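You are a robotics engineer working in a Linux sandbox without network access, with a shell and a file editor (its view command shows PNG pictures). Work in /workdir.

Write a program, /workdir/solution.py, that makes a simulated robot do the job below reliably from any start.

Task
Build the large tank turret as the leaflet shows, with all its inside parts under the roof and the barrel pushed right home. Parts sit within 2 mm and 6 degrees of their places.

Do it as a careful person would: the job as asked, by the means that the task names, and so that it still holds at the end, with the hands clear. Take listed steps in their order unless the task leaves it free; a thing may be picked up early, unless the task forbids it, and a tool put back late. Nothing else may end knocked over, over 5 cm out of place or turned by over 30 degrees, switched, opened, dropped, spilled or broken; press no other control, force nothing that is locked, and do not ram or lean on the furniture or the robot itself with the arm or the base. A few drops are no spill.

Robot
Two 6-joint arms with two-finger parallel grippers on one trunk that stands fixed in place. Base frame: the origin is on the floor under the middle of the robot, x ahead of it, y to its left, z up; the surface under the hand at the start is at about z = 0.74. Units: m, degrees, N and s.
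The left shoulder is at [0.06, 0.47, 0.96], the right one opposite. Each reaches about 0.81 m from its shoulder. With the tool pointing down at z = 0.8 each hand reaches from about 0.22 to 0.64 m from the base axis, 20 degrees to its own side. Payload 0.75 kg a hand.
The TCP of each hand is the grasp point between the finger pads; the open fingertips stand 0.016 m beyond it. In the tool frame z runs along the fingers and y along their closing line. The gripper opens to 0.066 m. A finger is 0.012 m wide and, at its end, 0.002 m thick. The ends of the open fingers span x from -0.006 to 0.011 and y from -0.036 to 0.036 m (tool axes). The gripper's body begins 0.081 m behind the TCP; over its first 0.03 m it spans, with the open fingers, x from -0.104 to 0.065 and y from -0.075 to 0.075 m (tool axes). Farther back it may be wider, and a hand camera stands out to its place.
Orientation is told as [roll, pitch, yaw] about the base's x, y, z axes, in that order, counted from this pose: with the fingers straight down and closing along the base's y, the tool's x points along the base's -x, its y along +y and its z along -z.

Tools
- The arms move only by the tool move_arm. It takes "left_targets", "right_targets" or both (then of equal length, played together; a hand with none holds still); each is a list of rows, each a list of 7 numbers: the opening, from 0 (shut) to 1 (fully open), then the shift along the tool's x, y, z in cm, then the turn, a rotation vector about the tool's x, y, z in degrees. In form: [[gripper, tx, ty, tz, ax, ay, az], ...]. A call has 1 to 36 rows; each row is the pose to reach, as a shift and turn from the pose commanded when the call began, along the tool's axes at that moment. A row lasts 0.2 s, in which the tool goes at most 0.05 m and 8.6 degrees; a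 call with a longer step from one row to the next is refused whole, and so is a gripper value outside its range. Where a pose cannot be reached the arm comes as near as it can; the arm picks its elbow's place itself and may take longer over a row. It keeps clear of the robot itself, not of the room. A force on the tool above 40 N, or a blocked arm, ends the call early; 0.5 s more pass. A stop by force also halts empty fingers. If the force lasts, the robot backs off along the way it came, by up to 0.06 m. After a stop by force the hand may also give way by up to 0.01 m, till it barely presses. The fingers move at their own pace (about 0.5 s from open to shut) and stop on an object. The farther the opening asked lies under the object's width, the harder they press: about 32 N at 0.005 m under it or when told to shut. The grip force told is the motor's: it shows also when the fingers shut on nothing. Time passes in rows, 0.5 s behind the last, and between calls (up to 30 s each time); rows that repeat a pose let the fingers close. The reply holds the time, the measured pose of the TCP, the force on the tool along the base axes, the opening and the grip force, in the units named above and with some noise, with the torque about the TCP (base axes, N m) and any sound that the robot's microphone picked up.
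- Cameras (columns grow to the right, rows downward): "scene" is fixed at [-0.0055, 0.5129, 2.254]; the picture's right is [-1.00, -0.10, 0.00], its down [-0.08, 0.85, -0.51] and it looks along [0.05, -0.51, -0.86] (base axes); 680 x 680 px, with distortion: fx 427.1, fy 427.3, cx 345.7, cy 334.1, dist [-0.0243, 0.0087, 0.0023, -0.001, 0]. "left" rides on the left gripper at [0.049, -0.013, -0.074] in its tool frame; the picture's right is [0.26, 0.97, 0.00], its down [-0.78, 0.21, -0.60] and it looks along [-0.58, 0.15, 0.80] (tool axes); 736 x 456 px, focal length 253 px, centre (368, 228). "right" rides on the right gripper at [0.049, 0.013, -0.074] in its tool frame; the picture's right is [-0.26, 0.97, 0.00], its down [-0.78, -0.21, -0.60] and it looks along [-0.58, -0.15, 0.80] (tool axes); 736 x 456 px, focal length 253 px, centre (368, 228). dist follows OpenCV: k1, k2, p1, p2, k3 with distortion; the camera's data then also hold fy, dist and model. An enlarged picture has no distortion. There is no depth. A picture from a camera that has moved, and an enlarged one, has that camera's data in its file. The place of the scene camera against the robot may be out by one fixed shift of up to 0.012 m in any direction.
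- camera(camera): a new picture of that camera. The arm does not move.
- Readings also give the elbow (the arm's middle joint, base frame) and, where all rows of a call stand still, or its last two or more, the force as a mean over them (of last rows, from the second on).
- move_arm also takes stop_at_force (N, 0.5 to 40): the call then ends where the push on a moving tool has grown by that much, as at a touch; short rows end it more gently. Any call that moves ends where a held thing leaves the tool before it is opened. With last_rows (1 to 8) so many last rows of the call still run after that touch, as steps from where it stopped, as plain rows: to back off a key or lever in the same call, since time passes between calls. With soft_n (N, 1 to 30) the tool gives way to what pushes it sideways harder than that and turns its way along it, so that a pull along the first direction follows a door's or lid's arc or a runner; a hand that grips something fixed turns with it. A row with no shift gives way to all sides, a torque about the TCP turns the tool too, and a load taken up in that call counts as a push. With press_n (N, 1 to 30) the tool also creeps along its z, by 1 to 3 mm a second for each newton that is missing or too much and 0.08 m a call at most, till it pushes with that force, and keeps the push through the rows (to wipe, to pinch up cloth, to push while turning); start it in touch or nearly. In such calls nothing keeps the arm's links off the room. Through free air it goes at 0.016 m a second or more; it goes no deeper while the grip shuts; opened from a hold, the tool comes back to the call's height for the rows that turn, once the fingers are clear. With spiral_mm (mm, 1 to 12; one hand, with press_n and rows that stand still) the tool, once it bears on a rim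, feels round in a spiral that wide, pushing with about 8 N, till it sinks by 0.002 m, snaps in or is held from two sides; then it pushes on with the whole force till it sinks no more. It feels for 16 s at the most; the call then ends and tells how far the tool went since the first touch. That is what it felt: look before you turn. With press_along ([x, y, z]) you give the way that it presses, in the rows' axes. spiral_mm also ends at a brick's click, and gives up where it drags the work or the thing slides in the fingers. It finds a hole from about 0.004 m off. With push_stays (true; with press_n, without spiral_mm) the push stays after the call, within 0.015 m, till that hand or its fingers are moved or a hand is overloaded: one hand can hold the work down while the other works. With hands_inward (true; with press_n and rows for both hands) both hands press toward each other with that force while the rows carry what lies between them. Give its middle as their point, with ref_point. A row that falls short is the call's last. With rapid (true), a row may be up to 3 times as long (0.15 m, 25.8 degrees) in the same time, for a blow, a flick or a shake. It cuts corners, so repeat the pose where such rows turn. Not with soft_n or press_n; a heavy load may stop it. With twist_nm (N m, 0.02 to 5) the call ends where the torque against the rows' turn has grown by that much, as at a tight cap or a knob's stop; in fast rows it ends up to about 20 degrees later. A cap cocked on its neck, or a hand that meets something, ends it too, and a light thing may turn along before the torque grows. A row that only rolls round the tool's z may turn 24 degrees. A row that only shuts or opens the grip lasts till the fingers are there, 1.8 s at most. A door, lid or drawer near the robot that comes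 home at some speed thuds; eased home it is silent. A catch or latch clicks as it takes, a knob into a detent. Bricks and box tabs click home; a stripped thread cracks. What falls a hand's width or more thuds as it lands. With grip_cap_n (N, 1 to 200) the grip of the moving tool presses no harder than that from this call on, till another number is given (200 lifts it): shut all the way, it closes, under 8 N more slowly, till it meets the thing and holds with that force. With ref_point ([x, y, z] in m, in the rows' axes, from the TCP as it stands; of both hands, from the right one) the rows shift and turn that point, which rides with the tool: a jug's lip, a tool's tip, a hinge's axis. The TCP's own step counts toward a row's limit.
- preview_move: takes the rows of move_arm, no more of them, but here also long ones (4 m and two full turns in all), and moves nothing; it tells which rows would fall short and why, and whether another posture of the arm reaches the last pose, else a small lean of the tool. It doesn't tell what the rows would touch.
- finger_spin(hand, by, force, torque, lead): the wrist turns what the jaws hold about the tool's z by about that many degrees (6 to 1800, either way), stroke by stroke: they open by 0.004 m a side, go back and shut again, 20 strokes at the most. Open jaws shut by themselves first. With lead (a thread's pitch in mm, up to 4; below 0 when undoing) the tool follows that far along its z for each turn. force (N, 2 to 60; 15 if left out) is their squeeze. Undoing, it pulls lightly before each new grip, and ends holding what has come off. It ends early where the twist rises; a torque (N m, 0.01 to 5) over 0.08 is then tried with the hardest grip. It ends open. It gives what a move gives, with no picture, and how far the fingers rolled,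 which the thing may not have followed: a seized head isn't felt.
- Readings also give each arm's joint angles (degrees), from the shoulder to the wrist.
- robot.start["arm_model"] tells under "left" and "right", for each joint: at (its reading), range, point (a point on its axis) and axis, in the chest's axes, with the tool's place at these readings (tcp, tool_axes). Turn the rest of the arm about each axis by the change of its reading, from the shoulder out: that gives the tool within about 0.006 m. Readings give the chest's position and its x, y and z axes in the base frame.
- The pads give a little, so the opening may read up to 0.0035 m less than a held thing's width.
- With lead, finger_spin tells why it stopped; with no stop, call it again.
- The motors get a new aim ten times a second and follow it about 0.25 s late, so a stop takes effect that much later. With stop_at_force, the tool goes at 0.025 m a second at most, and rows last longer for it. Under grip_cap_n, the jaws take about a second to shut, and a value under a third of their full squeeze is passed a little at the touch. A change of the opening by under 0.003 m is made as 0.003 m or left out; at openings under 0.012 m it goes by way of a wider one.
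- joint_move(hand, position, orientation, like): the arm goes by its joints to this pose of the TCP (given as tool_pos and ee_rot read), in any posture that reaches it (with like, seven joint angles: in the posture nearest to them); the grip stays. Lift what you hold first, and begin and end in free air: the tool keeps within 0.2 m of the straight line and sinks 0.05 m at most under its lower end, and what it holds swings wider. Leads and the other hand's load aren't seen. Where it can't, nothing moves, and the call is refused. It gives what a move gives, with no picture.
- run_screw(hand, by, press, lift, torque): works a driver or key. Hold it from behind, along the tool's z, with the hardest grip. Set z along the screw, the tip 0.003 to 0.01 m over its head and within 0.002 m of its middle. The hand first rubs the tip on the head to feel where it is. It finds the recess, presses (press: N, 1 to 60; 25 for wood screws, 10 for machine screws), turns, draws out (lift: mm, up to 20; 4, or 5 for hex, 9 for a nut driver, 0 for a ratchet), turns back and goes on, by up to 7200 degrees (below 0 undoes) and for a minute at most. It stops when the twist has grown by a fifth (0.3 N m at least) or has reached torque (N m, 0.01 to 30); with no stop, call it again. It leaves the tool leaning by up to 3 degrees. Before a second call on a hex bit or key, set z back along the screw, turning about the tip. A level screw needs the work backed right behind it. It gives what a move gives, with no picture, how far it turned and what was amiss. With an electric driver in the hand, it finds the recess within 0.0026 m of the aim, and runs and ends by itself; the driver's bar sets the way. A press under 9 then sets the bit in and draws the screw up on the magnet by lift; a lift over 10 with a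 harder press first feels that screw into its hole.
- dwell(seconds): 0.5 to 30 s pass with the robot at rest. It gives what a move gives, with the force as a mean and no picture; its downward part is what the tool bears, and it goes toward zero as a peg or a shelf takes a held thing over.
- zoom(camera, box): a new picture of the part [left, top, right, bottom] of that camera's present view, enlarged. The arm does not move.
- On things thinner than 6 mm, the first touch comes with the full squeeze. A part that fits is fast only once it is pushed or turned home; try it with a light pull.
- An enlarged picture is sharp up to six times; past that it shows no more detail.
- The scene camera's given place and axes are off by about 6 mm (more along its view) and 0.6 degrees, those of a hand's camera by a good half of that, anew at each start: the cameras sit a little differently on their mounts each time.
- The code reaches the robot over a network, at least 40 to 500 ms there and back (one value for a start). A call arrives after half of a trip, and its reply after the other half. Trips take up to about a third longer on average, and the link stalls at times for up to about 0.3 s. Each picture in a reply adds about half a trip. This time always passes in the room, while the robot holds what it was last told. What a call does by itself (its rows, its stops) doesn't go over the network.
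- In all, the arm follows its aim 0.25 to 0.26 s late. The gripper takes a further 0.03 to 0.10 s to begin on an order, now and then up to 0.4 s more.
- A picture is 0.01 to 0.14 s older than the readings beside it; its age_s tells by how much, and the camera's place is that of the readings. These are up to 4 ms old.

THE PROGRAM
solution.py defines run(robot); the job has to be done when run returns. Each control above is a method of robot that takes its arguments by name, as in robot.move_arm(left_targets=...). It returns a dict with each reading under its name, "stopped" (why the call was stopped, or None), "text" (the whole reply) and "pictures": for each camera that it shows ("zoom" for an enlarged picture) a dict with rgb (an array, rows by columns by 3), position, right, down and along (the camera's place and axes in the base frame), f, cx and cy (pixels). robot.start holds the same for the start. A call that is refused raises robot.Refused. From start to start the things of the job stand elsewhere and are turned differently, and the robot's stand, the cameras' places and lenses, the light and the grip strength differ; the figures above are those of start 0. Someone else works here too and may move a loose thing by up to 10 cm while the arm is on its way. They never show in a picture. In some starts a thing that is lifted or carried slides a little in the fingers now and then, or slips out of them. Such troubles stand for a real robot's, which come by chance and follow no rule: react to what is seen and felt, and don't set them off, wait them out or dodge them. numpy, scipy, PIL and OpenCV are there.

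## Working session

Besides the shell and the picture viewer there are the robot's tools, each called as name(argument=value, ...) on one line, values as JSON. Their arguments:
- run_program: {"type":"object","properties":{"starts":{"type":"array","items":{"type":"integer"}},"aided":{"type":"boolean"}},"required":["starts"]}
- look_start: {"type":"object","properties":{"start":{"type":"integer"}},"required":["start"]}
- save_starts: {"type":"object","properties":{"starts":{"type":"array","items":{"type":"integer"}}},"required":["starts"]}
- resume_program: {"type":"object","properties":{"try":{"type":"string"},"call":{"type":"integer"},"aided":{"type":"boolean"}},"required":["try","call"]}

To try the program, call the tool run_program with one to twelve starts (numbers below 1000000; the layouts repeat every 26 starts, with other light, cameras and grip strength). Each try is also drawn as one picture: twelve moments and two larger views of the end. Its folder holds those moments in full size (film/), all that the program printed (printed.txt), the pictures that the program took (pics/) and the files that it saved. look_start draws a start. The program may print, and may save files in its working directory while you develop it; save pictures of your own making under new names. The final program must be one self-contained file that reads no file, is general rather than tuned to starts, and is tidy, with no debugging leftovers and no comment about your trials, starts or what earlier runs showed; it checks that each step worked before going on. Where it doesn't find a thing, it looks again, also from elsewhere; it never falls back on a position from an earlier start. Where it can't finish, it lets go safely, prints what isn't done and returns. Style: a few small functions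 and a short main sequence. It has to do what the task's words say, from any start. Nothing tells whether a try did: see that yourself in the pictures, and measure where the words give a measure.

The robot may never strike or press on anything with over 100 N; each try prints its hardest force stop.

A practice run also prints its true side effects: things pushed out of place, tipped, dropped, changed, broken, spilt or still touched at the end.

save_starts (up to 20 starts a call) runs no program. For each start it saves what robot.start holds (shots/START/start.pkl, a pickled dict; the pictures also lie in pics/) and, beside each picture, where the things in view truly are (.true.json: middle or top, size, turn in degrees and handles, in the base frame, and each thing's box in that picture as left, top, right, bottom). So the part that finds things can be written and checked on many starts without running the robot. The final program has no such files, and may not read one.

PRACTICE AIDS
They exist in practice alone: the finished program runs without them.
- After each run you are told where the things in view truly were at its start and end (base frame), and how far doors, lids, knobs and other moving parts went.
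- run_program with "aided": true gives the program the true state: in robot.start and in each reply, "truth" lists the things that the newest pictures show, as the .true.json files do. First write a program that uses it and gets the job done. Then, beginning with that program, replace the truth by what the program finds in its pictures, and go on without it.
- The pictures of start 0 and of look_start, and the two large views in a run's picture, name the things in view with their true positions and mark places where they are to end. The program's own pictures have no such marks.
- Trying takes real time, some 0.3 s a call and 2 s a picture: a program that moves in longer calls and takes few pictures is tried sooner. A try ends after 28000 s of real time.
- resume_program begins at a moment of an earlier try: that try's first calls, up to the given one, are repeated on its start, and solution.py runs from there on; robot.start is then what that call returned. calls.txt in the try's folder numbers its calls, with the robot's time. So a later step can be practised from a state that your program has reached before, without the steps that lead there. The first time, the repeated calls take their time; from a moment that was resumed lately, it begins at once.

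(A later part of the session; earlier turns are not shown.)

```bash
cd /workdir; cat src/c_vision.py src/d_arm.py
```

```text
# ---------------------------------------------------------------- seeing

BOARD_BLUE = np.array([68, 100, 137])
# For each paint: redness, blueness and brightness (as in Picture.colours), and how far each may be off.
PAINTS = np.array([[-.18, -.85, 4.35, .17, .3, .65], [.8, -.62, 4.1, .2, .25, .7], [.66, -2, 4.4, .36, .75, .7],
                   [1.5, -.4, 4.4, .55, .3, .6], [0, 0, 3.55, .27, .35, .5], [0, -.08, 4.2, .23, .3, .65],
                   [.06, -.25, 4.85, .18, .26, .65], [0, -.1, 4.7, .4, .5, .9], [.44, -.8, 4.9, .12, .2, .45],
                   [-.82, .7, 4.6, .2, .2, .5], [0, 0, 0, 99, 99, 99]], 'f4')


def likeness(colours, paints):
    table = PAINTS[paints]
    return 1 / (1 + (((colours - table[..., :3]) / table[..., 3:]) ** 2).sum(-1) ** 2 / 6)


def weights(paints):
    """Edges with the same paint on both sides are often faint, and count less."""
    return np.where(paints[0] == paints[1], .25, 1)


def sample(image, uv):
    flat = (uv - .5).astype('f4').reshape(-1, uv.shape[-2], 2)
    found = cv2.remap(image, flat, None, cv2.INTER_LINEAR, borderMode=cv2.BORDER_REPLICATE)
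    return found.reshape(uv.shape[:-1] + image.shape[2:])


class Picture:
    """A picture of a hand's camera, with the readings of that arm."""

    def __init__(self, arm, data):
        self.arm, self.rgb, self.opening = arm, data['rgb'], arm.opening
        self.focus, self.centre = data['f'], np.array([data['cx'], data['cy']])
        self.readings = arm.inverse(arm.reading)
        self.locate()

    def locate(self):
        """Works out where the camera was, and which pixels the fingers leave clear."""
        self.tool = self.arm.forward(self.readings + self.arm.offsets)
        self.camera = self.tool @ self.arm.mount
        self.view, self.blurred = inv(self.camera), {}
        self.clear = np.ones(self.rgb.shape[:2], 'u1')
        corners = fingers(self.opening).corners
        for side in (1, -1):
            finger = np.vstack([corners[corners[:, 1] * side > 0], [-20, side * (self.opening / 2 + 40), -60]])
            self.cover(apply(self.tool, finger), .5, self.clear)
        self.clear[[0, 1, -2, -1]] = self.clear[:, [0, 1, -2, -1]] = 0

    def cover(self, points, margin, image, value=0):
        """Paints over the convex hull of some points, and a margin round it."""
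        hull = cv2.convexHull(self.project(points).astype('i4'))
        cv2.fillConvexPoly(image, hull, value)
        cv2.polylines(image, [hull], True, value, min(int(2 * margin * self.scale(points.mean(0))) + 1, 99))

    def project(self, points):
        seen = apply(self.view, points)
        return seen[..., :2] / np.maximum(seen[..., 2:], 3) * self.focus + self.centre

    def scale(self, point):
        """Pixels to the millimetre at a point."""
        return self.focus / max(apply(self.view, point)[2], 3)

    def rays(self, uv):
        return np.c_[(uv - self.centre) / self.focus, np.ones(len(uv))]

    def colours(self, blur):
        """Redness, blueness and brightness on log scales."""
        blur = 2 ** round(np.log2(max(blur, 1)))
        if blur not in self.blurred:
            logs = np.log(cv2.GaussianBlur(self.rgb * self.arm.balance.astype('f4'), (0, 0), .8 * blur) + 10)
            self.blurred[blur] = logs @ np.array([[2.5, 0, 0], [-2.5, -2.5, 1], [0, 2.5, 0]], 'f4')
        return self.blurred[blur]

    def contour(self, mesh, T, count, others=()):
        """Points on the visible edges of a mesh: their places, normals in the picture, paints on both sides, spacing."""
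        faces, edges = apply(self.view @ T, mesh.faces), apply(T, mesh.edges)
        a, b = (((mesh.normals @ (self.view @ T)[:3, :3].T) * faces[:, 0]).sum(1) < 0)[mesh.sides.T]
        edges = edges[(a != b) | (a & mesh.marked)]
        ends = np.cumsum(norm(edges[:, 1] - edges[:, 0], axis=1))
        along = (np.arange(count) + .5) * ends[-1] / count
        index = np.searchsorted(ends, along)
        tangents = unit(edges[index, 1] - edges[index, 0])
        points = edges[index, 1] - tangents * (ends[index] - along)[:, None]
        uv, depth = self.project(points), apply(self.view, points)[:, 2]
        run = self.project(points + .1 * tangents) - uv
        normals = unit(run) @ [[0, 1], [-1, 0]]
        keep = (sample(self.clear, uv) > 0) & (depth > 10) & (norm(run, axis=1) * depth > .04 * self.focus)
        points, uv, normals, depth = points[keep], uv[keep], normals[keep], depth[keep]
        faces = np.concatenate([faces] + [apply(self.view @ P, other.faces) for other, P in others])
        paints = np.concatenate([mesh.paints] + [other.paints for other, _ in others] + [[ANY]])
        reach, hit = first_hit(faces, self.rays(np.r_[uv + .1 * normals, uv - .1 * normals]))
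        keep = reach.reshape(2, -1).max(0) > depth - .7
        return points[keep], normals[keep], paints[hit].reshape(2, -1)[:, keep], ends[-1] / count

    def drift(self, mesh, A, B, near):
        """How far (mm) a mesh's outline, near its origin, lies apart in this picture between two poses."""
        points, normals, _, _ = self.contour(mesh, A, 600)
        moves = ((self.project(apply(B @ inv(A), points)) - self.project(points)) * normals).sum(1)
        moves = moves[norm(points - A[:3, 3], axis=1) < near] / self.scale(A[:3, 3])
        return np.quantile(np.abs(moves), .9) if len(moves) else np.inf

    def edginess(self, uv, normals, paints, width):
        """Contrast across edges supposed at these pixels, and how well the colours on both sides suit them."""
        image = self.colours(width / 1.5)
        a, b = sample(image, uv + width * normals), sample(image, uv - width * normals)
        return norm(a - b, axis=-1), (.15 + .85 * likeness(a, paints[0])) * (.15 + .85 * likeness(b, paints[1]))

    def edges_near(self, points, normals, paints, reach):
        """Offsets (mm) and strengths of the edges within reach of contour points, along their normals."""
        scale = self.focus / apply(self.view, points)[:, 2]
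        steps = np.linspace(-reach, reach, 25)[:, None]
        uv = self.project(points) + (steps * scale)[..., None] * normals
        contrast, suits = self.edginess(uv, normals, paints, max(1.5, reach * np.median(scale) / 6))
        a, b, c = contrast[:-2], contrast[1:-1], contrast[2:]
        offsets = steps[1:-1] + reach / 24 * np.clip((a - c) / np.minimum(a - 2 * b + c, -1e-6), -1, 1)
        peaks = (b >= a) & (b > c) & (sample(self.clear, uv[1:-1]) > 0)
        return offsets, peaks * b ** 2 / (b ** 2 + .03) * suits[1:-1]


def fit(mesh, T, pictures, freedom, reaches=(5, 2.5, 1.5), others=(), count=500):
    """Moves a mesh onto the edges in pictures, within its freedom (degrees about and mm along the base axes).

    Returns the pose and the share of the visible contour that was found there."""
    pivot, start, x, score = shift(*apply(T, mesh.middle)), T, np.zeros(6), 0
    for reach in reaches:
        found = []
        for picture in pictures:
            points, normals, paints, spacing = picture.contour(mesh, T, count, others)
            if len(points) > 8:
                seen = apply(picture.view, points)
                push = np.c_[normals, -(normals * seen[:, :2]).sum(1) / seen[:, 2]] @ picture.view[:3, :3]
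                J = np.c_[np.radians(np.cross(points - apply(T, mesh.middle), push)), push]
                grain = np.maximum(1, 2.5 * seen[:, 2] / picture.focus)
                offsets, strengths = picture.edges_near(points, normals, paints, reach)
                lengths = weights(paints) * spacing / grain ** 2
                found.append((J, offsets.T + (J @ x)[:, None], strengths.T, lengths))
        if not found:
            return T, 0
        J, offsets, strengths, lengths = map(np.concatenate, zip(*found))
        for spread in np.geomspace(reach / 2, reach / 5, 8):
            pulls = strengths * np.exp(-.5 * ((offsets - (J @ x)[:, None]) / spread) ** 2)
            pulls *= (lengths / (pulls.sum(1) + .1))[:, None]
            x = np.linalg.solve(J.T * pulls.sum(1) @ J + np.diag(1 / np.square(freedom)), J.T @ (pulls * offsets).sum(1))
        T = pivot @ motion(x) @ inv(pivot) @ start
        score = np.average((strengths * np.exp(-((offsets - (J @ x)[:, None]) / .8) ** 2)).max(1), weights=lengths)
    return T, score


def slide(mesh, T, picture, shifts, width, others=(), count=150):
    """The best of some shifts of a pose, judged by edges of the given coarseness (mm), and its score."""
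    points, normals, paints, _ = picture.contour(mesh, T, count, others)
    if len(points) < 8:
        return T, 0
    uv = picture.project(points + shifts[:, None])
    contrast, suits = picture.edginess(uv, normals, paints, max(1.5, width * picture.scale(points.mean(0))))
    scores = np.average(contrast / (contrast + .4) * suits, 1, weights(paints))
    return shift(*shifts[scores.argmax()]) @ T, scores.max()


def turned_to_slots(T, picture):
    """The cupola's pose, turned so that its six vision slots lie on the dark marks round its wall, if they show."""
    a = np.radians(np.arange(0, 360, 2))
    rings = apply(T, np.array([np.c_[23 * np.cos(a), 23 * np.sin(a), 0 * a + z] for z in (6, 10, 14)]))
    low, middle, high = sample(picture.colours(1)[..., 2] * picture.clear, picture.project(rings))
    facing = (unit(picture.camera[:3, 3] - rings[1]) * unit(rings[1] - apply(T, 10 * Z))).sum(1)
    wave = (np.clip(np.minimum(low, high) - middle, 0, 1) * np.maximum(facing - .1, 0) * np.exp(6j * a)).sum()
    return T @ turn(Z, np.degrees(np.angle(wave)) / 6) if abs(wave) > .05 else T


def lattice(reach, step, axes=(X, Y)):
    steps = np.arange(-(reach // step), reach // step + 1) * step
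    return np.array(list(itertools.product(steps, repeat=len(axes)))) @ np.array(axes)


def find_mount(arm, pictures):
    """Sets where the camera sits on the hand, from the outline of the fingers."""
    tips = fingers(arm.opening, FINGER[-2:])
    tips.marked[:] = False
    tips.sides[(tips.edges[..., 2] < 0).all(1)] = 0
    picture = copy.copy(pictures[0])
    picture.rgb = np.maximum(np.sort([p.rgb for p in pictures], 0)[-2], (48 / arm.balance).astype('f4'))  # hides their hollows
    picture.blurred = {}
    picture.clear = np.ones_like(picture.clear)
    T = picture.tool
    for reach, step in ((15, 1.5), (4, .8)):
        T, _ = slide(tips, T, picture, lattice(reach, step, (X, Y, Z)), step / 1.5)
    T, score = fit(tips, T, [picture], [.1, .1, .1, 9, 9, 9])
    if score < .3:
        raise Trouble(f'the {arm.side} camera does not show the fingers')
    arm.mount = inv(T) @ picture.camera
    return score


def blue_of(picture):
    colours = picture.colours(1)
    return ((colours[..., 1] - colours[..., 0] > .75) & (colours[..., 0] < -.3) & (colours[..., 2] > 3.7)) * picture.clear


def board_marks(picture):
    """Rays to points of the board's outline and to points of its printed grid."""
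    blue, colours = cv2.morphologyEx(blue_of(picture), cv2.MORPH_OPEN, np.ones((3, 3))), picture.colours(1)
    warmth = colours[..., 0] - colours[..., 1]
    wood = ((warmth > .7) & (colours[..., 0] > .2) & (colours[..., 2] > 4.3)).astype('u1')
    rim = (np.abs(warmth + .15) < .55) * cv2.dilate(blue, np.ones((5, 5))) * cv2.dilate(wood, np.ones((5, 5))) * picture.clear
    grey = colours[..., 2] + colours[..., 0] / 5
    ridge = (grey - cv2.GaussianBlur(grey, (0, 0), 2.5)) * cv2.erode(blue, np.ones((9, 9)))
    lines = ridge > max(np.quantile(ridge, 1 - .06 * blue.mean()), .005)
    return [picture.rays(np.argwhere(mask)[::step, ::-1] + .5) for mask, step in ((rim, 3), (lines, 4))]


def on_plane(camera, rays, height=0):
    rays = rays @ camera[:3, :3].T
    return camera[:2, 3] + rays[:, :2] * (camera[2, 3] - height) / np.maximum(-rays[:, 2:], .05)


def calibrate(arms, pictures):
    """Finds each camera's mount and colour cast, the errors of the joint readings, and the pose of the board."""
    for arm in arms:
        own = [p for p in pictures if p.arm is arm]
        arm.balance = BOARD_BLUE / np.median(np.concatenate([p.rgb[blue_of(p) > 0] for p in own]), 0)
        find_mount(arm, own)
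    for picture in pictures:
        picture.locate()
    marks = [board_marks(p) for p in pictures]
    ground = lattice(700, 10).reshape(141, 141, 3) + [400, 0, BOARD_TOP]
    votes = sum(sample((2. * blue_of(p) - 1) * p.clear, p.project(ground)) * (unit(p.camera[:3, 3] - ground)[..., 2] > .5) for p in pictures)
    guess = shift(*ground.reshape(-1, 3)[cv2.blur(np.sign(votes), tuple(BOARD_HALF[::-1] // 5 + 1)).argmax()])
    doubt = np.r_[np.tile([3] * 6 + [.4] * 3 + [.4] * 3, 2), 10, 50, 50, .5]

    def unpack(x):
        return guess @ motion([0, 0, *x[24:]]), {arm: (y[:6], motion(y[6:]) @ arm.mount) for arm, y in zip(arms, x[:24].reshape(2, 12))}

    def misses(x, spread, grid):
        board, errors = unpack(x)
        out = [x / doubt]
        for picture, (rim, lines) in zip(pictures, marks):
            offsets, mount = errors[picture.arm]
            camera = inv(board) @ picture.arm.forward(picture.readings + offsets) @ mount
            miss = (np.abs(on_plane(camera, rim)) - BOARD_HALF).max(1)
            if grid:
                off = (on_plane(camera, lines) + GRID / 2) % GRID - GRID / 2
                miss = np.r_[miss[::4], off[np.arange(len(off)), np.abs(off).argmin(1)]]
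            out.append(.5 * miss / np.hypot(miss, spread))
        return np.concatenate(out)

    x = np.zeros(len(doubt))
    for stage in ((30, False), (10, False), (3, False), (3, True), (1.2, True)):
        x = least_squares(misses, x, x_scale=doubt, args=stage, max_nfev=12, ftol=1e-4).x
    board, errors = unpack(x)
    for arm in arms:
        arm.offsets, arm.mount = errors[arm]
        arm.read(arm.reply)
    for picture in pictures:
        picture.locate()
    return board


# ---------------------------------------------------------------- the arms

JOINT_LOW, JOINT_HIGH = np.array([-165, -95, 22, -140, 15, -168]), np.array([165, 67, 165, 140, 122, 168])
UPPER_ARM, FOREARM, WRIST = np.array([60, 0, 300]), 300, 200
SAG, PACE = np.array([0, -1.15, -.55, 0, 0, 0]), np.array([3, 3, 4, 6, 6, 8])
FRICTION, JERK = np.array([.24, .75, .38, .2, .17, .27]), np.array([.1, .09, .15, .13, .15, .15])


def between(A, B, share):
    """The pose that lies this share of the straight way from A to B."""
    step = inv(A) @ B
    return A @ motion(share * np.r_[rotation_vector(step), step[:3, 3]])


def gap(A, B, lever=100):
    """How far two poses are apart, a turn being counted at the end of a lever."""
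    step = inv(A) @ B
    return norm(step[:3, 3]) + lever * np.radians(norm(rotation_vector(step)))


class Arm:
    """One arm, moved so as to make up for the sag and the friction of its joints."""

    def __init__(self, robot, side):
        self.robot, self.side, self.sign = robot, side, 1 if side == 'left' else -1
        self.shoulder = np.array([60, 470 * self.sign, 960])
        self.offsets, self.sag, self.play = np.zeros(6), SAG.copy(), np.ones(6)
        self.grip, self.balance = FULL_OPEN, np.ones(3)
        self.load = self.held = None  # the part in the hand, and its pose in the tool frame
        self.read(robot.start)
        self.command = self.reading
        self.mount = inv(self.reading) @ camera_pose(robot.start['pictures'][side])

    def forward(self, q):
        elbow = shift(*self.shoulder) @ turn(Z, q[0]) @ turn(Y, q[1]) @ shift(*UPPER_ARM) @ turn(Y, q[2])
        return elbow @ shift(z=FOREARM) @ pose(Rotation.from_euler('ZYZ', q[3:], degrees=True).as_matrix()) @ shift(z=WRIST)

    def inverse(self, T):
        """Joint angles for one pose or a stack of poses; beyond its reach the arm is stretched."""
        w = T[..., :3, 3] - WRIST * T[..., :3, 2] - self.shoulder
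        upper, crank = norm(UPPER_ARM), np.arctan2(UPPER_ARM[0], UPPER_ARM[2])
        bend = np.arccos(np.clip(((w * w).sum(-1) - upper ** 2 - FOREARM ** 2) / (2 * upper * FOREARM), -1, 1))
        lift = np.arctan2(norm(w[..., :2], axis=-1), w[..., 2]) - np.arctan2(FOREARM * np.sin(bend), upper + FOREARM * np.cos(bend))
        swing = np.arctan2(w[..., 1], w[..., 0])
        R = np.swapaxes(Rotation.from_euler('ZY', np.stack([swing, lift + bend], -1)).as_matrix(), -1, -2) @ T[..., :3, :3]
        wrist = np.arctan2(R[..., 1, 2], R[..., 0, 2]), np.arccos(np.clip(R[..., 2, 2], -1, 1)), np.arctan2(R[..., 2, 1], -R[..., 2, 0])
        return np.degrees(np.stack([swing, lift - crank, bend + crank, *wrist], -1))

    def spare(self, T):
        """Degrees that the tightest joint has left at these poses."""
        q = self.inverse(T) - self.offsets
        return np.minimum(q - JOINT_LOW, JOINT_HIGH - q).min(-1)

    def call(self, control, **arguments):
        try:
            return getattr(self.robot, control)(**arguments)
        except self.robot.Refused as refusal:
            raise Trouble(f'{control} was refused: {refusal}') from refusal

    def read(self, reply):
        angles, place = reply[self.side + '_ee_rot'], reply[self.side + '_tool_pos']
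        self.reading = pose(Rotation.from_euler('xyz', angles, degrees=True).as_matrix(), 1000 * np.array(place)) @ DOWN
        self.joints = self.inverse(self.reading) + self.offsets
        self.tool = self.forward(self.joints)
        self.opening = 1000 * reply[self.side + '_opening']
        self.reply = reply

    def send(self, joint_rows):
        """Commands true joint angles, row by row, in steps that the robot takes."""
        poses = [self.command]
        for q in joint_rows:
            A, B = poses[-1], self.forward(q - self.offsets + self.sag * self.strain(q))
            n = int(max(norm(B[:3, 3] - A[:3, 3]) / 48, norm(rotation_vector(inv(A) @ B)) / 8.3)) + 1
            poses += [between(A, B, k / n) for k in range(1, n + 1)]
        for k in range(1, len(poses), 36):
            steps = inv(self.command) @ np.array(poses[k:k + 36])
            rows = [[self.grip / FULL_OPEN, *S[:3, 3] / 10, *rotation_vector(S)] for S in steps]
            self.read(self.call('move_arm', **{self.side + '_targets': np.array(rows).tolist()}))
            self.command = self.command @ steps[-1]
            if self.reply['stopped'] or 'out of reach' in self.reply['text']:
                self.command = self.reading
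                raise Trouble(f"the {self.side} arm was stopped: {self.reply['stopped'] or 'out of reach'}")

    def strain(self, q):
        """How the shoulder's load, and with it its sag and friction, grows with the reach."""
        return np.array([1, norm(self.forward(q)[:2, 3] - self.shoulder[:2]) / 480, 1, 1, 1, 1])

    def follow(self, path, learn=True):
        """Goes through joint angles, leading each joint against its friction, and ends with no pull on them."""
        path = np.array(path)
        ways = np.clip(np.diff(np.vstack([self.joints, path]), axis=0) / .01, -1, 1)
        rows = [q + self.strain(q) * FRICTION * self.play * way for q, way in zip(path, ways)]
        self.send(rows + rows[-1:] * 2 + [path[-1]])
        if learn:
            miss = np.clip(path[-1] - self.joints, -1, 1) * np.abs(ways[-1])
            self.sag = np.clip(self.sag + miss * [.1, .4, .3, .1, .15, .1], SAG - .6, SAG + .6)
            self.play = np.clip(self.play + .06 * miss * ways[-1] / FRICTION, .5, 1.6)

    def glide(self, T, step=10, learn=True):
        """Goes straight to a pose, by that many millimetres a row."""
        n = int(gap(self.tool, T) / step) + 1
        self.follow(self.inverse(np.array([between(self.tool, T, k / n) for k in range(1, n + 1)])), learn)

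    def settle(self, T, within, point=np.zeros(3), loose=Z):
        """Nudges the tool to a pose, as judged at a point that it carries and less strictly along one direction.

        Joints stick and jerk, so only those move that do more good than harm."""
        def miss(q):
            P = self.forward(q)
            off = apply(P, point) - apply(T, point)
            return np.r_[.6 * rotation_vector(P @ inv(T)), off - .5 * (off @ loose) * loose]

        for attempt in range(12):
            now = miss(self.joints)
            note('nudge', miss=norm(now))
            if norm(now) < within * 1.05 ** attempt or (attempt > 2 and norm(now) > 3):
                break
            J = np.array([miss(self.joints + .1 * e) - now for e in np.eye(6)]).T / .1
            options = []
            for moving in list(itertools.product((0, 1), repeat=6))[1:]:
                step = np.linalg.lstsq(J * moving, -now, rcond=None)[0]
                options.append((norm(now + J @ step) ** 2 + norm(J * moving * JERK) ** 2, step))
            step = min(options, key=lambda option: option[0])[1]
            self.follow(np.linspace(self.joints, self.joints + step, int(np.abs(step).max() / .3) + 3)[1:])

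    def wiggle(self, T, twist):
        """Presses lightly toward a pose while the wrist circles and twists."""
        q, a = self.inverse(T), np.radians(np.arange(12) * 75)
        lead = self.strain(q) * FRICTION * [0, 1, .5, 0, 0, 0]
        circles = np.c_[np.zeros((12, 3)), .65 * np.cos(a) / max(np.sin(np.radians(q[4])), .5), .65 * np.sin(a), twist * np.sin(1.4 * a)]
        self.send([*(q + lead + circles), q + lead, q])

    def work_in(self, T, twist=None):
        """Goes down to a pose, wiggling where the tool is held back if a twist is given; returns how far it stays short."""
        def short():
            return self.tool[2, 3] - T[2, 3]

        stalls = 0
        while short() > .3 and stalls < 2:
            was = short()
            self.glide(shift(z=max(was - 4, -1.5)) @ T, 3, learn=False)
            note('push', lag=short(), off=(T - self.tool)[:3, 3], force=self.reply[self.side + '_wrist_force'])
            if twist and short() > max(was - 2.5, 1):
                self.wiggle(shift(z=short() - 2) @ T, twist)
                note('wiggle', lag=short(), off=(T - self.tool)[:3, 3])
            stalls = stalls + 1 if short() > was - .8 else 0
        return short()

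    def travel(self, T, lifts=lambda way: np.zeros(len(way))):
        """Goes to a pose by the joints, with each pose on the way lifted by as much as `lifts` asks for."""
        a, b = self.joints, self.inverse(T)
        way = np.array([self.forward(q) for q in np.linspace(a, b, int((np.abs(b - a) / PACE).max()) + 2)])
        way[:, 2, 3] += maximum_filter1d(np.maximum(lifts(way), 0), 3)
        if way[0, 2, 3] > self.tool[2, 3] + 3:
            self.glide(way[0], learn=False)
        self.follow(self.inverse(way[1:]))
        if way[-1, 2, 3] > T[2, 3]:
            self.glide(T)

    def jump(self, T):
        """Goes to a pose high above the table, which makes the commanded pose known."""
        angles = Rotation.from_matrix((T @ DOWN)[:3, :3]).as_euler('xyz', degrees=True)
        q = self.inverse(T) * [-self.sign, 1, 1, -self.sign, 1, -self.sign]
        self.read(self.call('joint_move', hand=self.side, position=(T[:3, 3] / 1000).tolist(), orientation=angles.tolist(),
                            like=np.insert(q, 2, 0).tolist()))
        self.command = T

    def look(self, point=None, size=0):
        """A picture, enlarged round a point if one is given."""
        if point is None:
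            return Picture(self, self.call('camera', camera=self.side)['pictures'][self.side])
        data = self.robot.start['pictures'][self.side]
        seen, whole = apply(inv(self.tool @ self.mount), point), np.array(data['rgb'].shape[1::-1])
        half = whole / 2 * np.clip(2 * size * data['f'] / seen[2] / whole[1], 1 / 6, 1)
        middle = np.clip(seen[:2] / seen[2] * data['f'] + [data['cx'], data['cy']], half, whole - half)
        window = np.r_[middle - half, middle + half].round().astype(int).tolist()
        return Picture(self, self.call('zoom', camera=self.side, box=window)['pictures']['zoom'])

    def viewpoint(self, point, distance=220):
        """A pose from which the camera sees a point clear of the fingers, from as steeply above as the arm can."""
        heading = np.degrees(np.arctan2(*(point - self.shoulder)[1::-1]))
        aim = apply(self.mount, distance * unit(np.array([0, -.45, 1])))
        poses = np.array([shift(*point) @ hand(0, 0, 0, heading, lean) @ shift(*-aim) for lean in range(0, 55, 5)])
        return poses[np.argmax(np.minimum(self.spare(poses), 8))]

        if min(opening, self.grip, self.opening + 2) < FULL_OPEN:
            self.grip = float(np.clip(opening, 0, FULL_OPEN))
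            self.send([self.joints] * 4)


def camera_pose(data):
    return pose(Rotation.from_matrix(np.array([data['right'], data['down'], data['along']]).T).as_matrix(), 1000 * np.array(data['position']))


def hand(x, y, z, heading=0, lean=0, roll=0):
    """The tool pointing down, turned to a heading, its tip leaning ahead and to the left."""
    return shift(x, y, z) @ turn(Z, heading) @ turn(Y, -lean) @ turn(X, roll) @ DOWN
```

```bash
cd /workdir; cat src/e_scene.py src/e_scene2.py
```

```text
# ---------------------------------------------------------------- finding the parts

CELL = 2
PLAN = lattice(600, CELL).reshape(601, 601, 3)[160:450]  # points of the board's plane, in the board's frame
# How far a fit may move a thing: degrees about the base axes, and millimetres along them.
RESTING, LEANING, STANDING = [.4, .4, 30, 30, 30, .4], [10, 10, 30, 30, 30, 4], [.3, .3, 2, 3, 3, .7]
HELD, SLID, SEATED = [.2, .2, .3, .3, .3, .2], [9, 9, 9, 4, 4, 4], [3, 3, 3, 1, 1, 1]


def stamp(mesh, T, size):
    """The outline of a mesh from above, as a square picture round its middle."""
    image = np.zeros((2 * size + 1,) * 2, 'u1')
    corners = apply(T, mesh.corners) - apply(T, mesh.middle)
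    return cv2.fillConvexPoly(image, cv2.convexHull(np.round(corners[:, 1::-1] / CELL + size).astype('i4')), 1)


class Chart:
    """The heights of some placed meshes and of the table under them, by the square millimetre."""

    def __init__(self, table, things):
        self.heights = {0: np.full((900, 1500), table, 'f4')}
        faces = np.concatenate([apply(T, mesh.faces) for mesh, T in things])
        for face in faces[np.argsort(faces[..., 2].max(1))]:
            cv2.fillConvexPoly(self.heights[0], np.stack(self.cells(face)[::-1], 1), face[:, 2].max())

    @staticmethod
    def cells(points):
        return np.clip(points[..., 0] + .5, 0, 899).astype('i4'), np.clip(points[..., 1] + 750.5, 0, 1499).astype('i4')

    def under(self, points, margin=0):
        """The greatest height within a margin of each point; with a margin below zero, the least."""
        if margin not in self.heights:
            disc = cv2.getStructuringElement(cv2.MORPH_ELLIPSE, (2 * abs(margin) + 1,) * 2)
            self.heights[margin] = (cv2.dilate if margin > 0 else cv2.erode)(self.heights[0], disc)
        return self.heights[margin][self.cells(points)]

    def lift(self, points, margin=0):
        """How far a body of points has to rise to stand on what is under it."""
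        return (self.under(points, margin) - points[..., 2]).max(-1)


class Scene:
    """The board and what is known of the parts that are not yet built in."""

    def __init__(self, board, parts):
        self.board, self.parts = board, list(parts)
        self.ground = Chart(board[2, 3] + TABLE - BOARD_TOP, [(BOARD, board)])

    def chart(self, *without, more=()):
        things = [(part.mesh, part.pose) for part in self.known() if part not in without]
        return Chart(self.board[2, 3] + TABLE - BOARD_TOP, [(BOARD, self.board), (LEAFLET, self.board), (TRUNK, np.eye(4)), *things, *more])

    def grounded(self, part, T):
        """The pose raised or lowered till the part touches the board or the table."""
        margin = -8 if part is self.parts[0] else -2  # the shell stands close between the cradle's blocks
        return shift(z=self.ground.lift(apply(T, part.points), margin)) @ T

    def lying(self, part, spot, attitude):
        return self.grounded(part, shift(*spot[:2]) @ attitude @ shift(*-part.mesh.middle))

    def slope(self, spot, reach):
        """The axis about which a thing would tip off the board's edge here, or None if the edge is out of reach."""
        place = apply(inv(self.board), spot)[:2]
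        beyond = np.abs(place) - BOARD_HALF
        if abs(beyond.max()) < reach:
            return np.cross(Z, self.board[:3, beyond.argmax()] * np.sign(place[beyond.argmax()]))

    def likeliest(self, part, pictures, tried):
        """The spot and heading at which a part's colours and outline stand out best."""
        points = apply(self.board, PLAN + [0, 0, 12])
        shown, weight = 0, 1e-3
        for picture in pictures:
            colours, uv = picture.colours(1), picture.project(points)
            maps = np.dstack([np.max([likeness(colours, paint) for paint in paints], 0) for paints in (part.colours, [WOOD, BLUE])])
            for x0, x1, y0, y1, z in FITTINGS:
                picture.cover(box(x0, x1, y0, y1, 0, z, WOOD, self.board)[0].reshape(-1, 3), 0, maps, (0, 1))
            for other in self.known():
                picture.cover(apply(other.pose, other.mesh.corners), 3, maps, (0, 1))
            steep = (sample(picture.clear, uv) * unit(picture.camera[:3, 3] - points)[..., 2] ** 6)[..., None]
            shown, weight = shown + steep * sample(maps, uv), weight + steep
        own, ground = np.moveaxis(shown / weight, 2, 0).astype('f4')
        size, peaks = int(part.mesh.radius / CELL) + 8, []
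        own *= cv2.morphologyEx(ground, cv2.MORPH_CLOSE, np.ones((size + 20,) * 2))  # leaves out mats, leaflet and floor
        allowed = self.chart(*self.parts).under(points) < points[..., 2] + 170
        for spot in tried:
            allowed &= norm(points - spot, axis=-1) > 20
        for heading in np.arange(0, 180, 500 / part.mesh.radius):
            inner = stamp(part.mesh, turn(Z, heading) @ part.rests[0], size)
            outer = cv2.dilate(inner, np.ones((13, 13))) - cv2.dilate(inner, np.ones((5, 5)))
            scores = cv2.filter2D(own, -1, inner / inner.sum() - outer / outer.sum()) * allowed
            peaks.append((scores.max(), heading, scores.argmax()))
        _, heading, cell = max(peaks)
        return points.reshape(-1, 3)[cell], heading

    def known(self):
        return [part for part in self.parts if part.pose is not None]

    def on_turret(self, part, T):
        turret = self.parts[0]
        return part is not turret and turret.pose is not None and Chart(0, [(turret.mesh, turret.pose)]).under(apply(T, part.points), -2).max() > 0

    def refit(self, part, T, pictures):
        """Fits a loose part to pictures, standing as it can on the board, on the table or on the edge between them."""
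        others = [(p.mesh, p.pose) for p in self.near(T, part)]

        def fitted(P, freedom):
            for reaches in ((5, 2.5), (2.5, 1.5)):
                P, score = fit(part.mesh, self.grounded(part, P), pictures, freedom, reaches, others, 300)
            return P, score

        flat = fitted(part.laid_flat(T), RESTING)
        if self.on_turret(part, T):
            return best([flat, fit(part.mesh, T, pictures, SLID, others=others)])
        if np.ptp(self.ground.under(apply(T, part.points), -2)) == 0 and flat[1] > .4:
            return flat
        leaning = fitted(T, LEANING)
        return leaning if leaning[1] > 1.1 * flat[1] else flat

    def near(self, T, part):
        middle = apply(T, part.mesh.middle)
        return [p for p in self.known() if p is not part
                and norm(apply(p.pose, p.mesh.middle) - middle) < p.mesh.radius + part.mesh.radius + 20]

    def identify(self, part, pictures, spot, heading):
        """The pose near a spot in which a part fits the pictures best, and its score. The first picture is the close one."""
        axis, found = self.slope(spot, part.mesh.radius), []
        large = part.mesh.radius > LARGE
        tips = [np.eye(4)] + ([] if axis is None or large else [turn(axis, 15), turn(axis, 30)])
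        for rest, tip in itertools.product(part.rests, tips):
            headings = np.arange(0, 360 / (part.turns if abs(rest[2, 2]) > .999 else 1), min(15, 240 / part.mesh.radius))
            for a in heading + np.r_[-6:7:2, 174:187:2] if large else headings:
                T = self.lying(part, spot, tip @ turn(Z, a) @ rest)
                found.append(slide(part.mesh, T, pictures[0], lattice(16 + part.mesh.radius / 8, 2), 1.5))
        fits = [self.refit(part, T, pictures) for T, _ in sorted(found, key=lambda pair: -pair[1])[:8]]
        return best((T, score * (1 if T[2, :3] @ part.rests[0][2, :3] > .75 else .85)) for T, score in fits)  # upright is likelier


# ---------------------------------------------------------------- planning

MOVE_COST, SLACK, ROBOT_FRONT = 4, 5, 250
SPOTS = lattice(380, 10)[np.abs(lattice(380, 10)[:, 0] + 15) < 115]  # where things may be set down, in the board's frame


def awkwardness(arm, part, poses, chart):
    """What each grip costs an arm at each of some poses of a part; infinite where it cannot be had."""
    tools = (poses[:, None] @ part.grips).reshape(-1, 4, 4)
    costs, usable = np.full(len(tools), np.inf), np.flatnonzero(tools[:, 2, 2] < -.55)
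    if len(usable):
        spare = np.minimum(arm.spare(tools[usable]), arm.spare(shift(z=50) @ tools[usable]))
        usable, spare = usable[spare > 3], spare[spare > 3]
        grip = usable % len(part.grips)
        points = apply_each(tools[usable].astype('f4'), hand_points(part.widths + SLACK).astype('f4')[grip])
        costs[usable] = part.costs[grip] + 5 * (1 + tools[usable, 2, 2]) + 12 / spare
        for margin, penalty in ((0, np.inf), (2, 1.5), (5, .5)):
            costs[usable] += np.where(chart.lift(points, margin) > -margin / 2 - .5, penalty, 0)
    return costs.reshape(len(poses), len(part.grips))


def stopovers(scene, arms, part, chart):
    """Poses in which a part could lie free on the board: near each arm, and between them."""
    spots, poses = apply(scene.board, SPOTS), []
    far = np.array([norm(spots[:, :2] - arm.shoulder[:2], axis=1) for arm in arms])
    for rest in part.rests[:2]:
        for heading in np.arange(0, 360 / (part.turns if rest[2, 2] > .999 else 1), 22.5):
            T = turn(Z, heading) @ rest @ shift(*-part.mesh.middle)
            T = shift(z=-apply(T, part.points)[:, 2].min()) @ T
            points = spots[:, None] + apply(T, part.points)
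            free = (chart.under(points, 6) < spots[0, 2] + 1).all(1) & (chart.lift(points) > -1)
            free &= (chart.under(points, -8) > spots[0, 2] - 1).mean(1) > (.7 if part.mesh is ROOF else .9)
            crowded = sum(35 * (chart.under(points, margin).max(1) > spots[0, 2] + 11) for margin in (14, 28))
            for distance in (*np.abs(far - 440), far.max(0)) if free.any() else ():
                poses.append(shift(*spots[np.where(free, distance + crowded, np.inf).argmin()]) @ T)
    return np.array(poses).reshape(-1, 4, 4)


def first_move(start, stops, goals):
    """Of the cheapest way to a goal, the first grip and the index of the pose to go to among stops and goals.

    Each argument holds the costs of all grips, a row for each pose."""
    costs = np.r_[stops, 1.5 * goals]
    to_go = np.r_[np.full(len(stops), np.inf), np.zeros(len(goals))]
    for _ in range(3):
        to_go = np.minimum(to_go, ((to_go[:, None] + costs).min(0) + costs).min(1) + MOVE_COST)
    totals = start + to_go[:, None] + costs
    index, grip = np.unravel_index(totals.argmin(), totals.shape)
    return grip, index, totals.min()


def plan(scene, arms, part, goals, fitters, reserved=()):
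    """The arm, the grip and the pose for a part's next move, and whether that pose is one of the goals.

    With no goals, any upright pose clear of what is reserved will do."""
    chart = scene.chart(part)

    def costs(poses, able=arms):
        return np.hstack([awkwardness(arm, part, poses, chart) + (0 if arm in able else np.inf) for arm in arms])

    stops = stopovers(scene, arms, part, scene.chart(part, more=reserved))
    if goals is None:
        goals = stops[np.abs(stops[:, 2, :3] @ part.rests[0][2, :3]) > .99]
    start, ends = costs(part.pose[None]), costs(goals, fitters)
    if (start + ends).min() < MOVE_COST:
        stops = stops[:1]
    grip, index, total = first_move(start, costs(stops), ends)
    note('plan', part=part.name, total=total)
    if not np.isfinite(total):
        raise Trouble(f'there is no way to take the {part.name}')
    return arms[grip // len(part.grips)], grip % len(part.grips), np.r_[stops, goals][index], index >= len(stops)


def in_the_way(scene, arms, site):
    """The loose parts that lie where the turret is to stand, or so near it that they would be hard to take."""
    def cost(part, *more):
        chart = scene.chart(part, scene.parts[0], more=more)
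        return min(awkwardness(arm, part, part.pose[None], chart).min() for arm in arms)

    taken = Chart(0, [(SITE, site)])
    return [part for part in scene.known()[1:]
            if taken.under(apply(part.pose, part.points)).max() > 0 or cost(part, (SITE, site)) > cost(part) + 2]


def can_clear(scene, arms, part, site):
    try:
        return plan(scene, arms, part, None, arms, [(SITE, site)])
    except Trouble:
        return False


def choose_site(scene, arms):
    """A pose for the shell where the left hand reaches all of it from above and the right hand can push the barrel in."""
    sites = np.array([scene.board @ shift(*spot) @ turn(Z, heading) for spot in SPOTS[SPOTS[:, 0] > -110] for heading in range(-130, -59, 10)])
    costs = sum(np.maximum(norm(apply_each(sites, np.array([[x, 0, 0]]))[:, 0, :2] - arm.shoulder[:2], axis=1) - easy, 0) ** 2 / 400
                for arm, x, easy in ((arms[0], 115, 480), (arms[0], 0, 460), (arms[1], 170, 590)))
    costs[sites[:, 0, 3] + 370 * sites[:, 0, 0] < ROBOT_FRONT] = np.inf
    sites, costs = sites[np.argsort(costs)[:3000]], np.sort(costs)[:3000]
    turret = SHELL.joined(Mesh(rod(9, 0, 255, GREEN)), BORE).points(10)
    costs[scene.ground.lift(apply_each(sites, turret), 4) > .5] = np.inf
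    covers = {part: Chart(0, [(part.mesh, part.pose)]).under(apply_each(sites, SITE.points(10) * [1, 1, 0]), 5).max(1) > 0
              for part in scene.known()[1:]}
    costs += sum(covered * (8 if part.mesh is ROOF else 3) for part, covered in covers.items())
    for _ in range(12):
        site = sites[costs.argmin()]
        stuck = [part for part in in_the_way(scene, arms, site) if not can_clear(scene, arms, part, site)]
        if not stuck:
            break
        costs += 6 * covers[stuck[0]] + 30 * (norm(sites[:, :2, 3] - site[:2, 3], axis=1) < 25)
    note('site', cost=costs.min())
    return site
```

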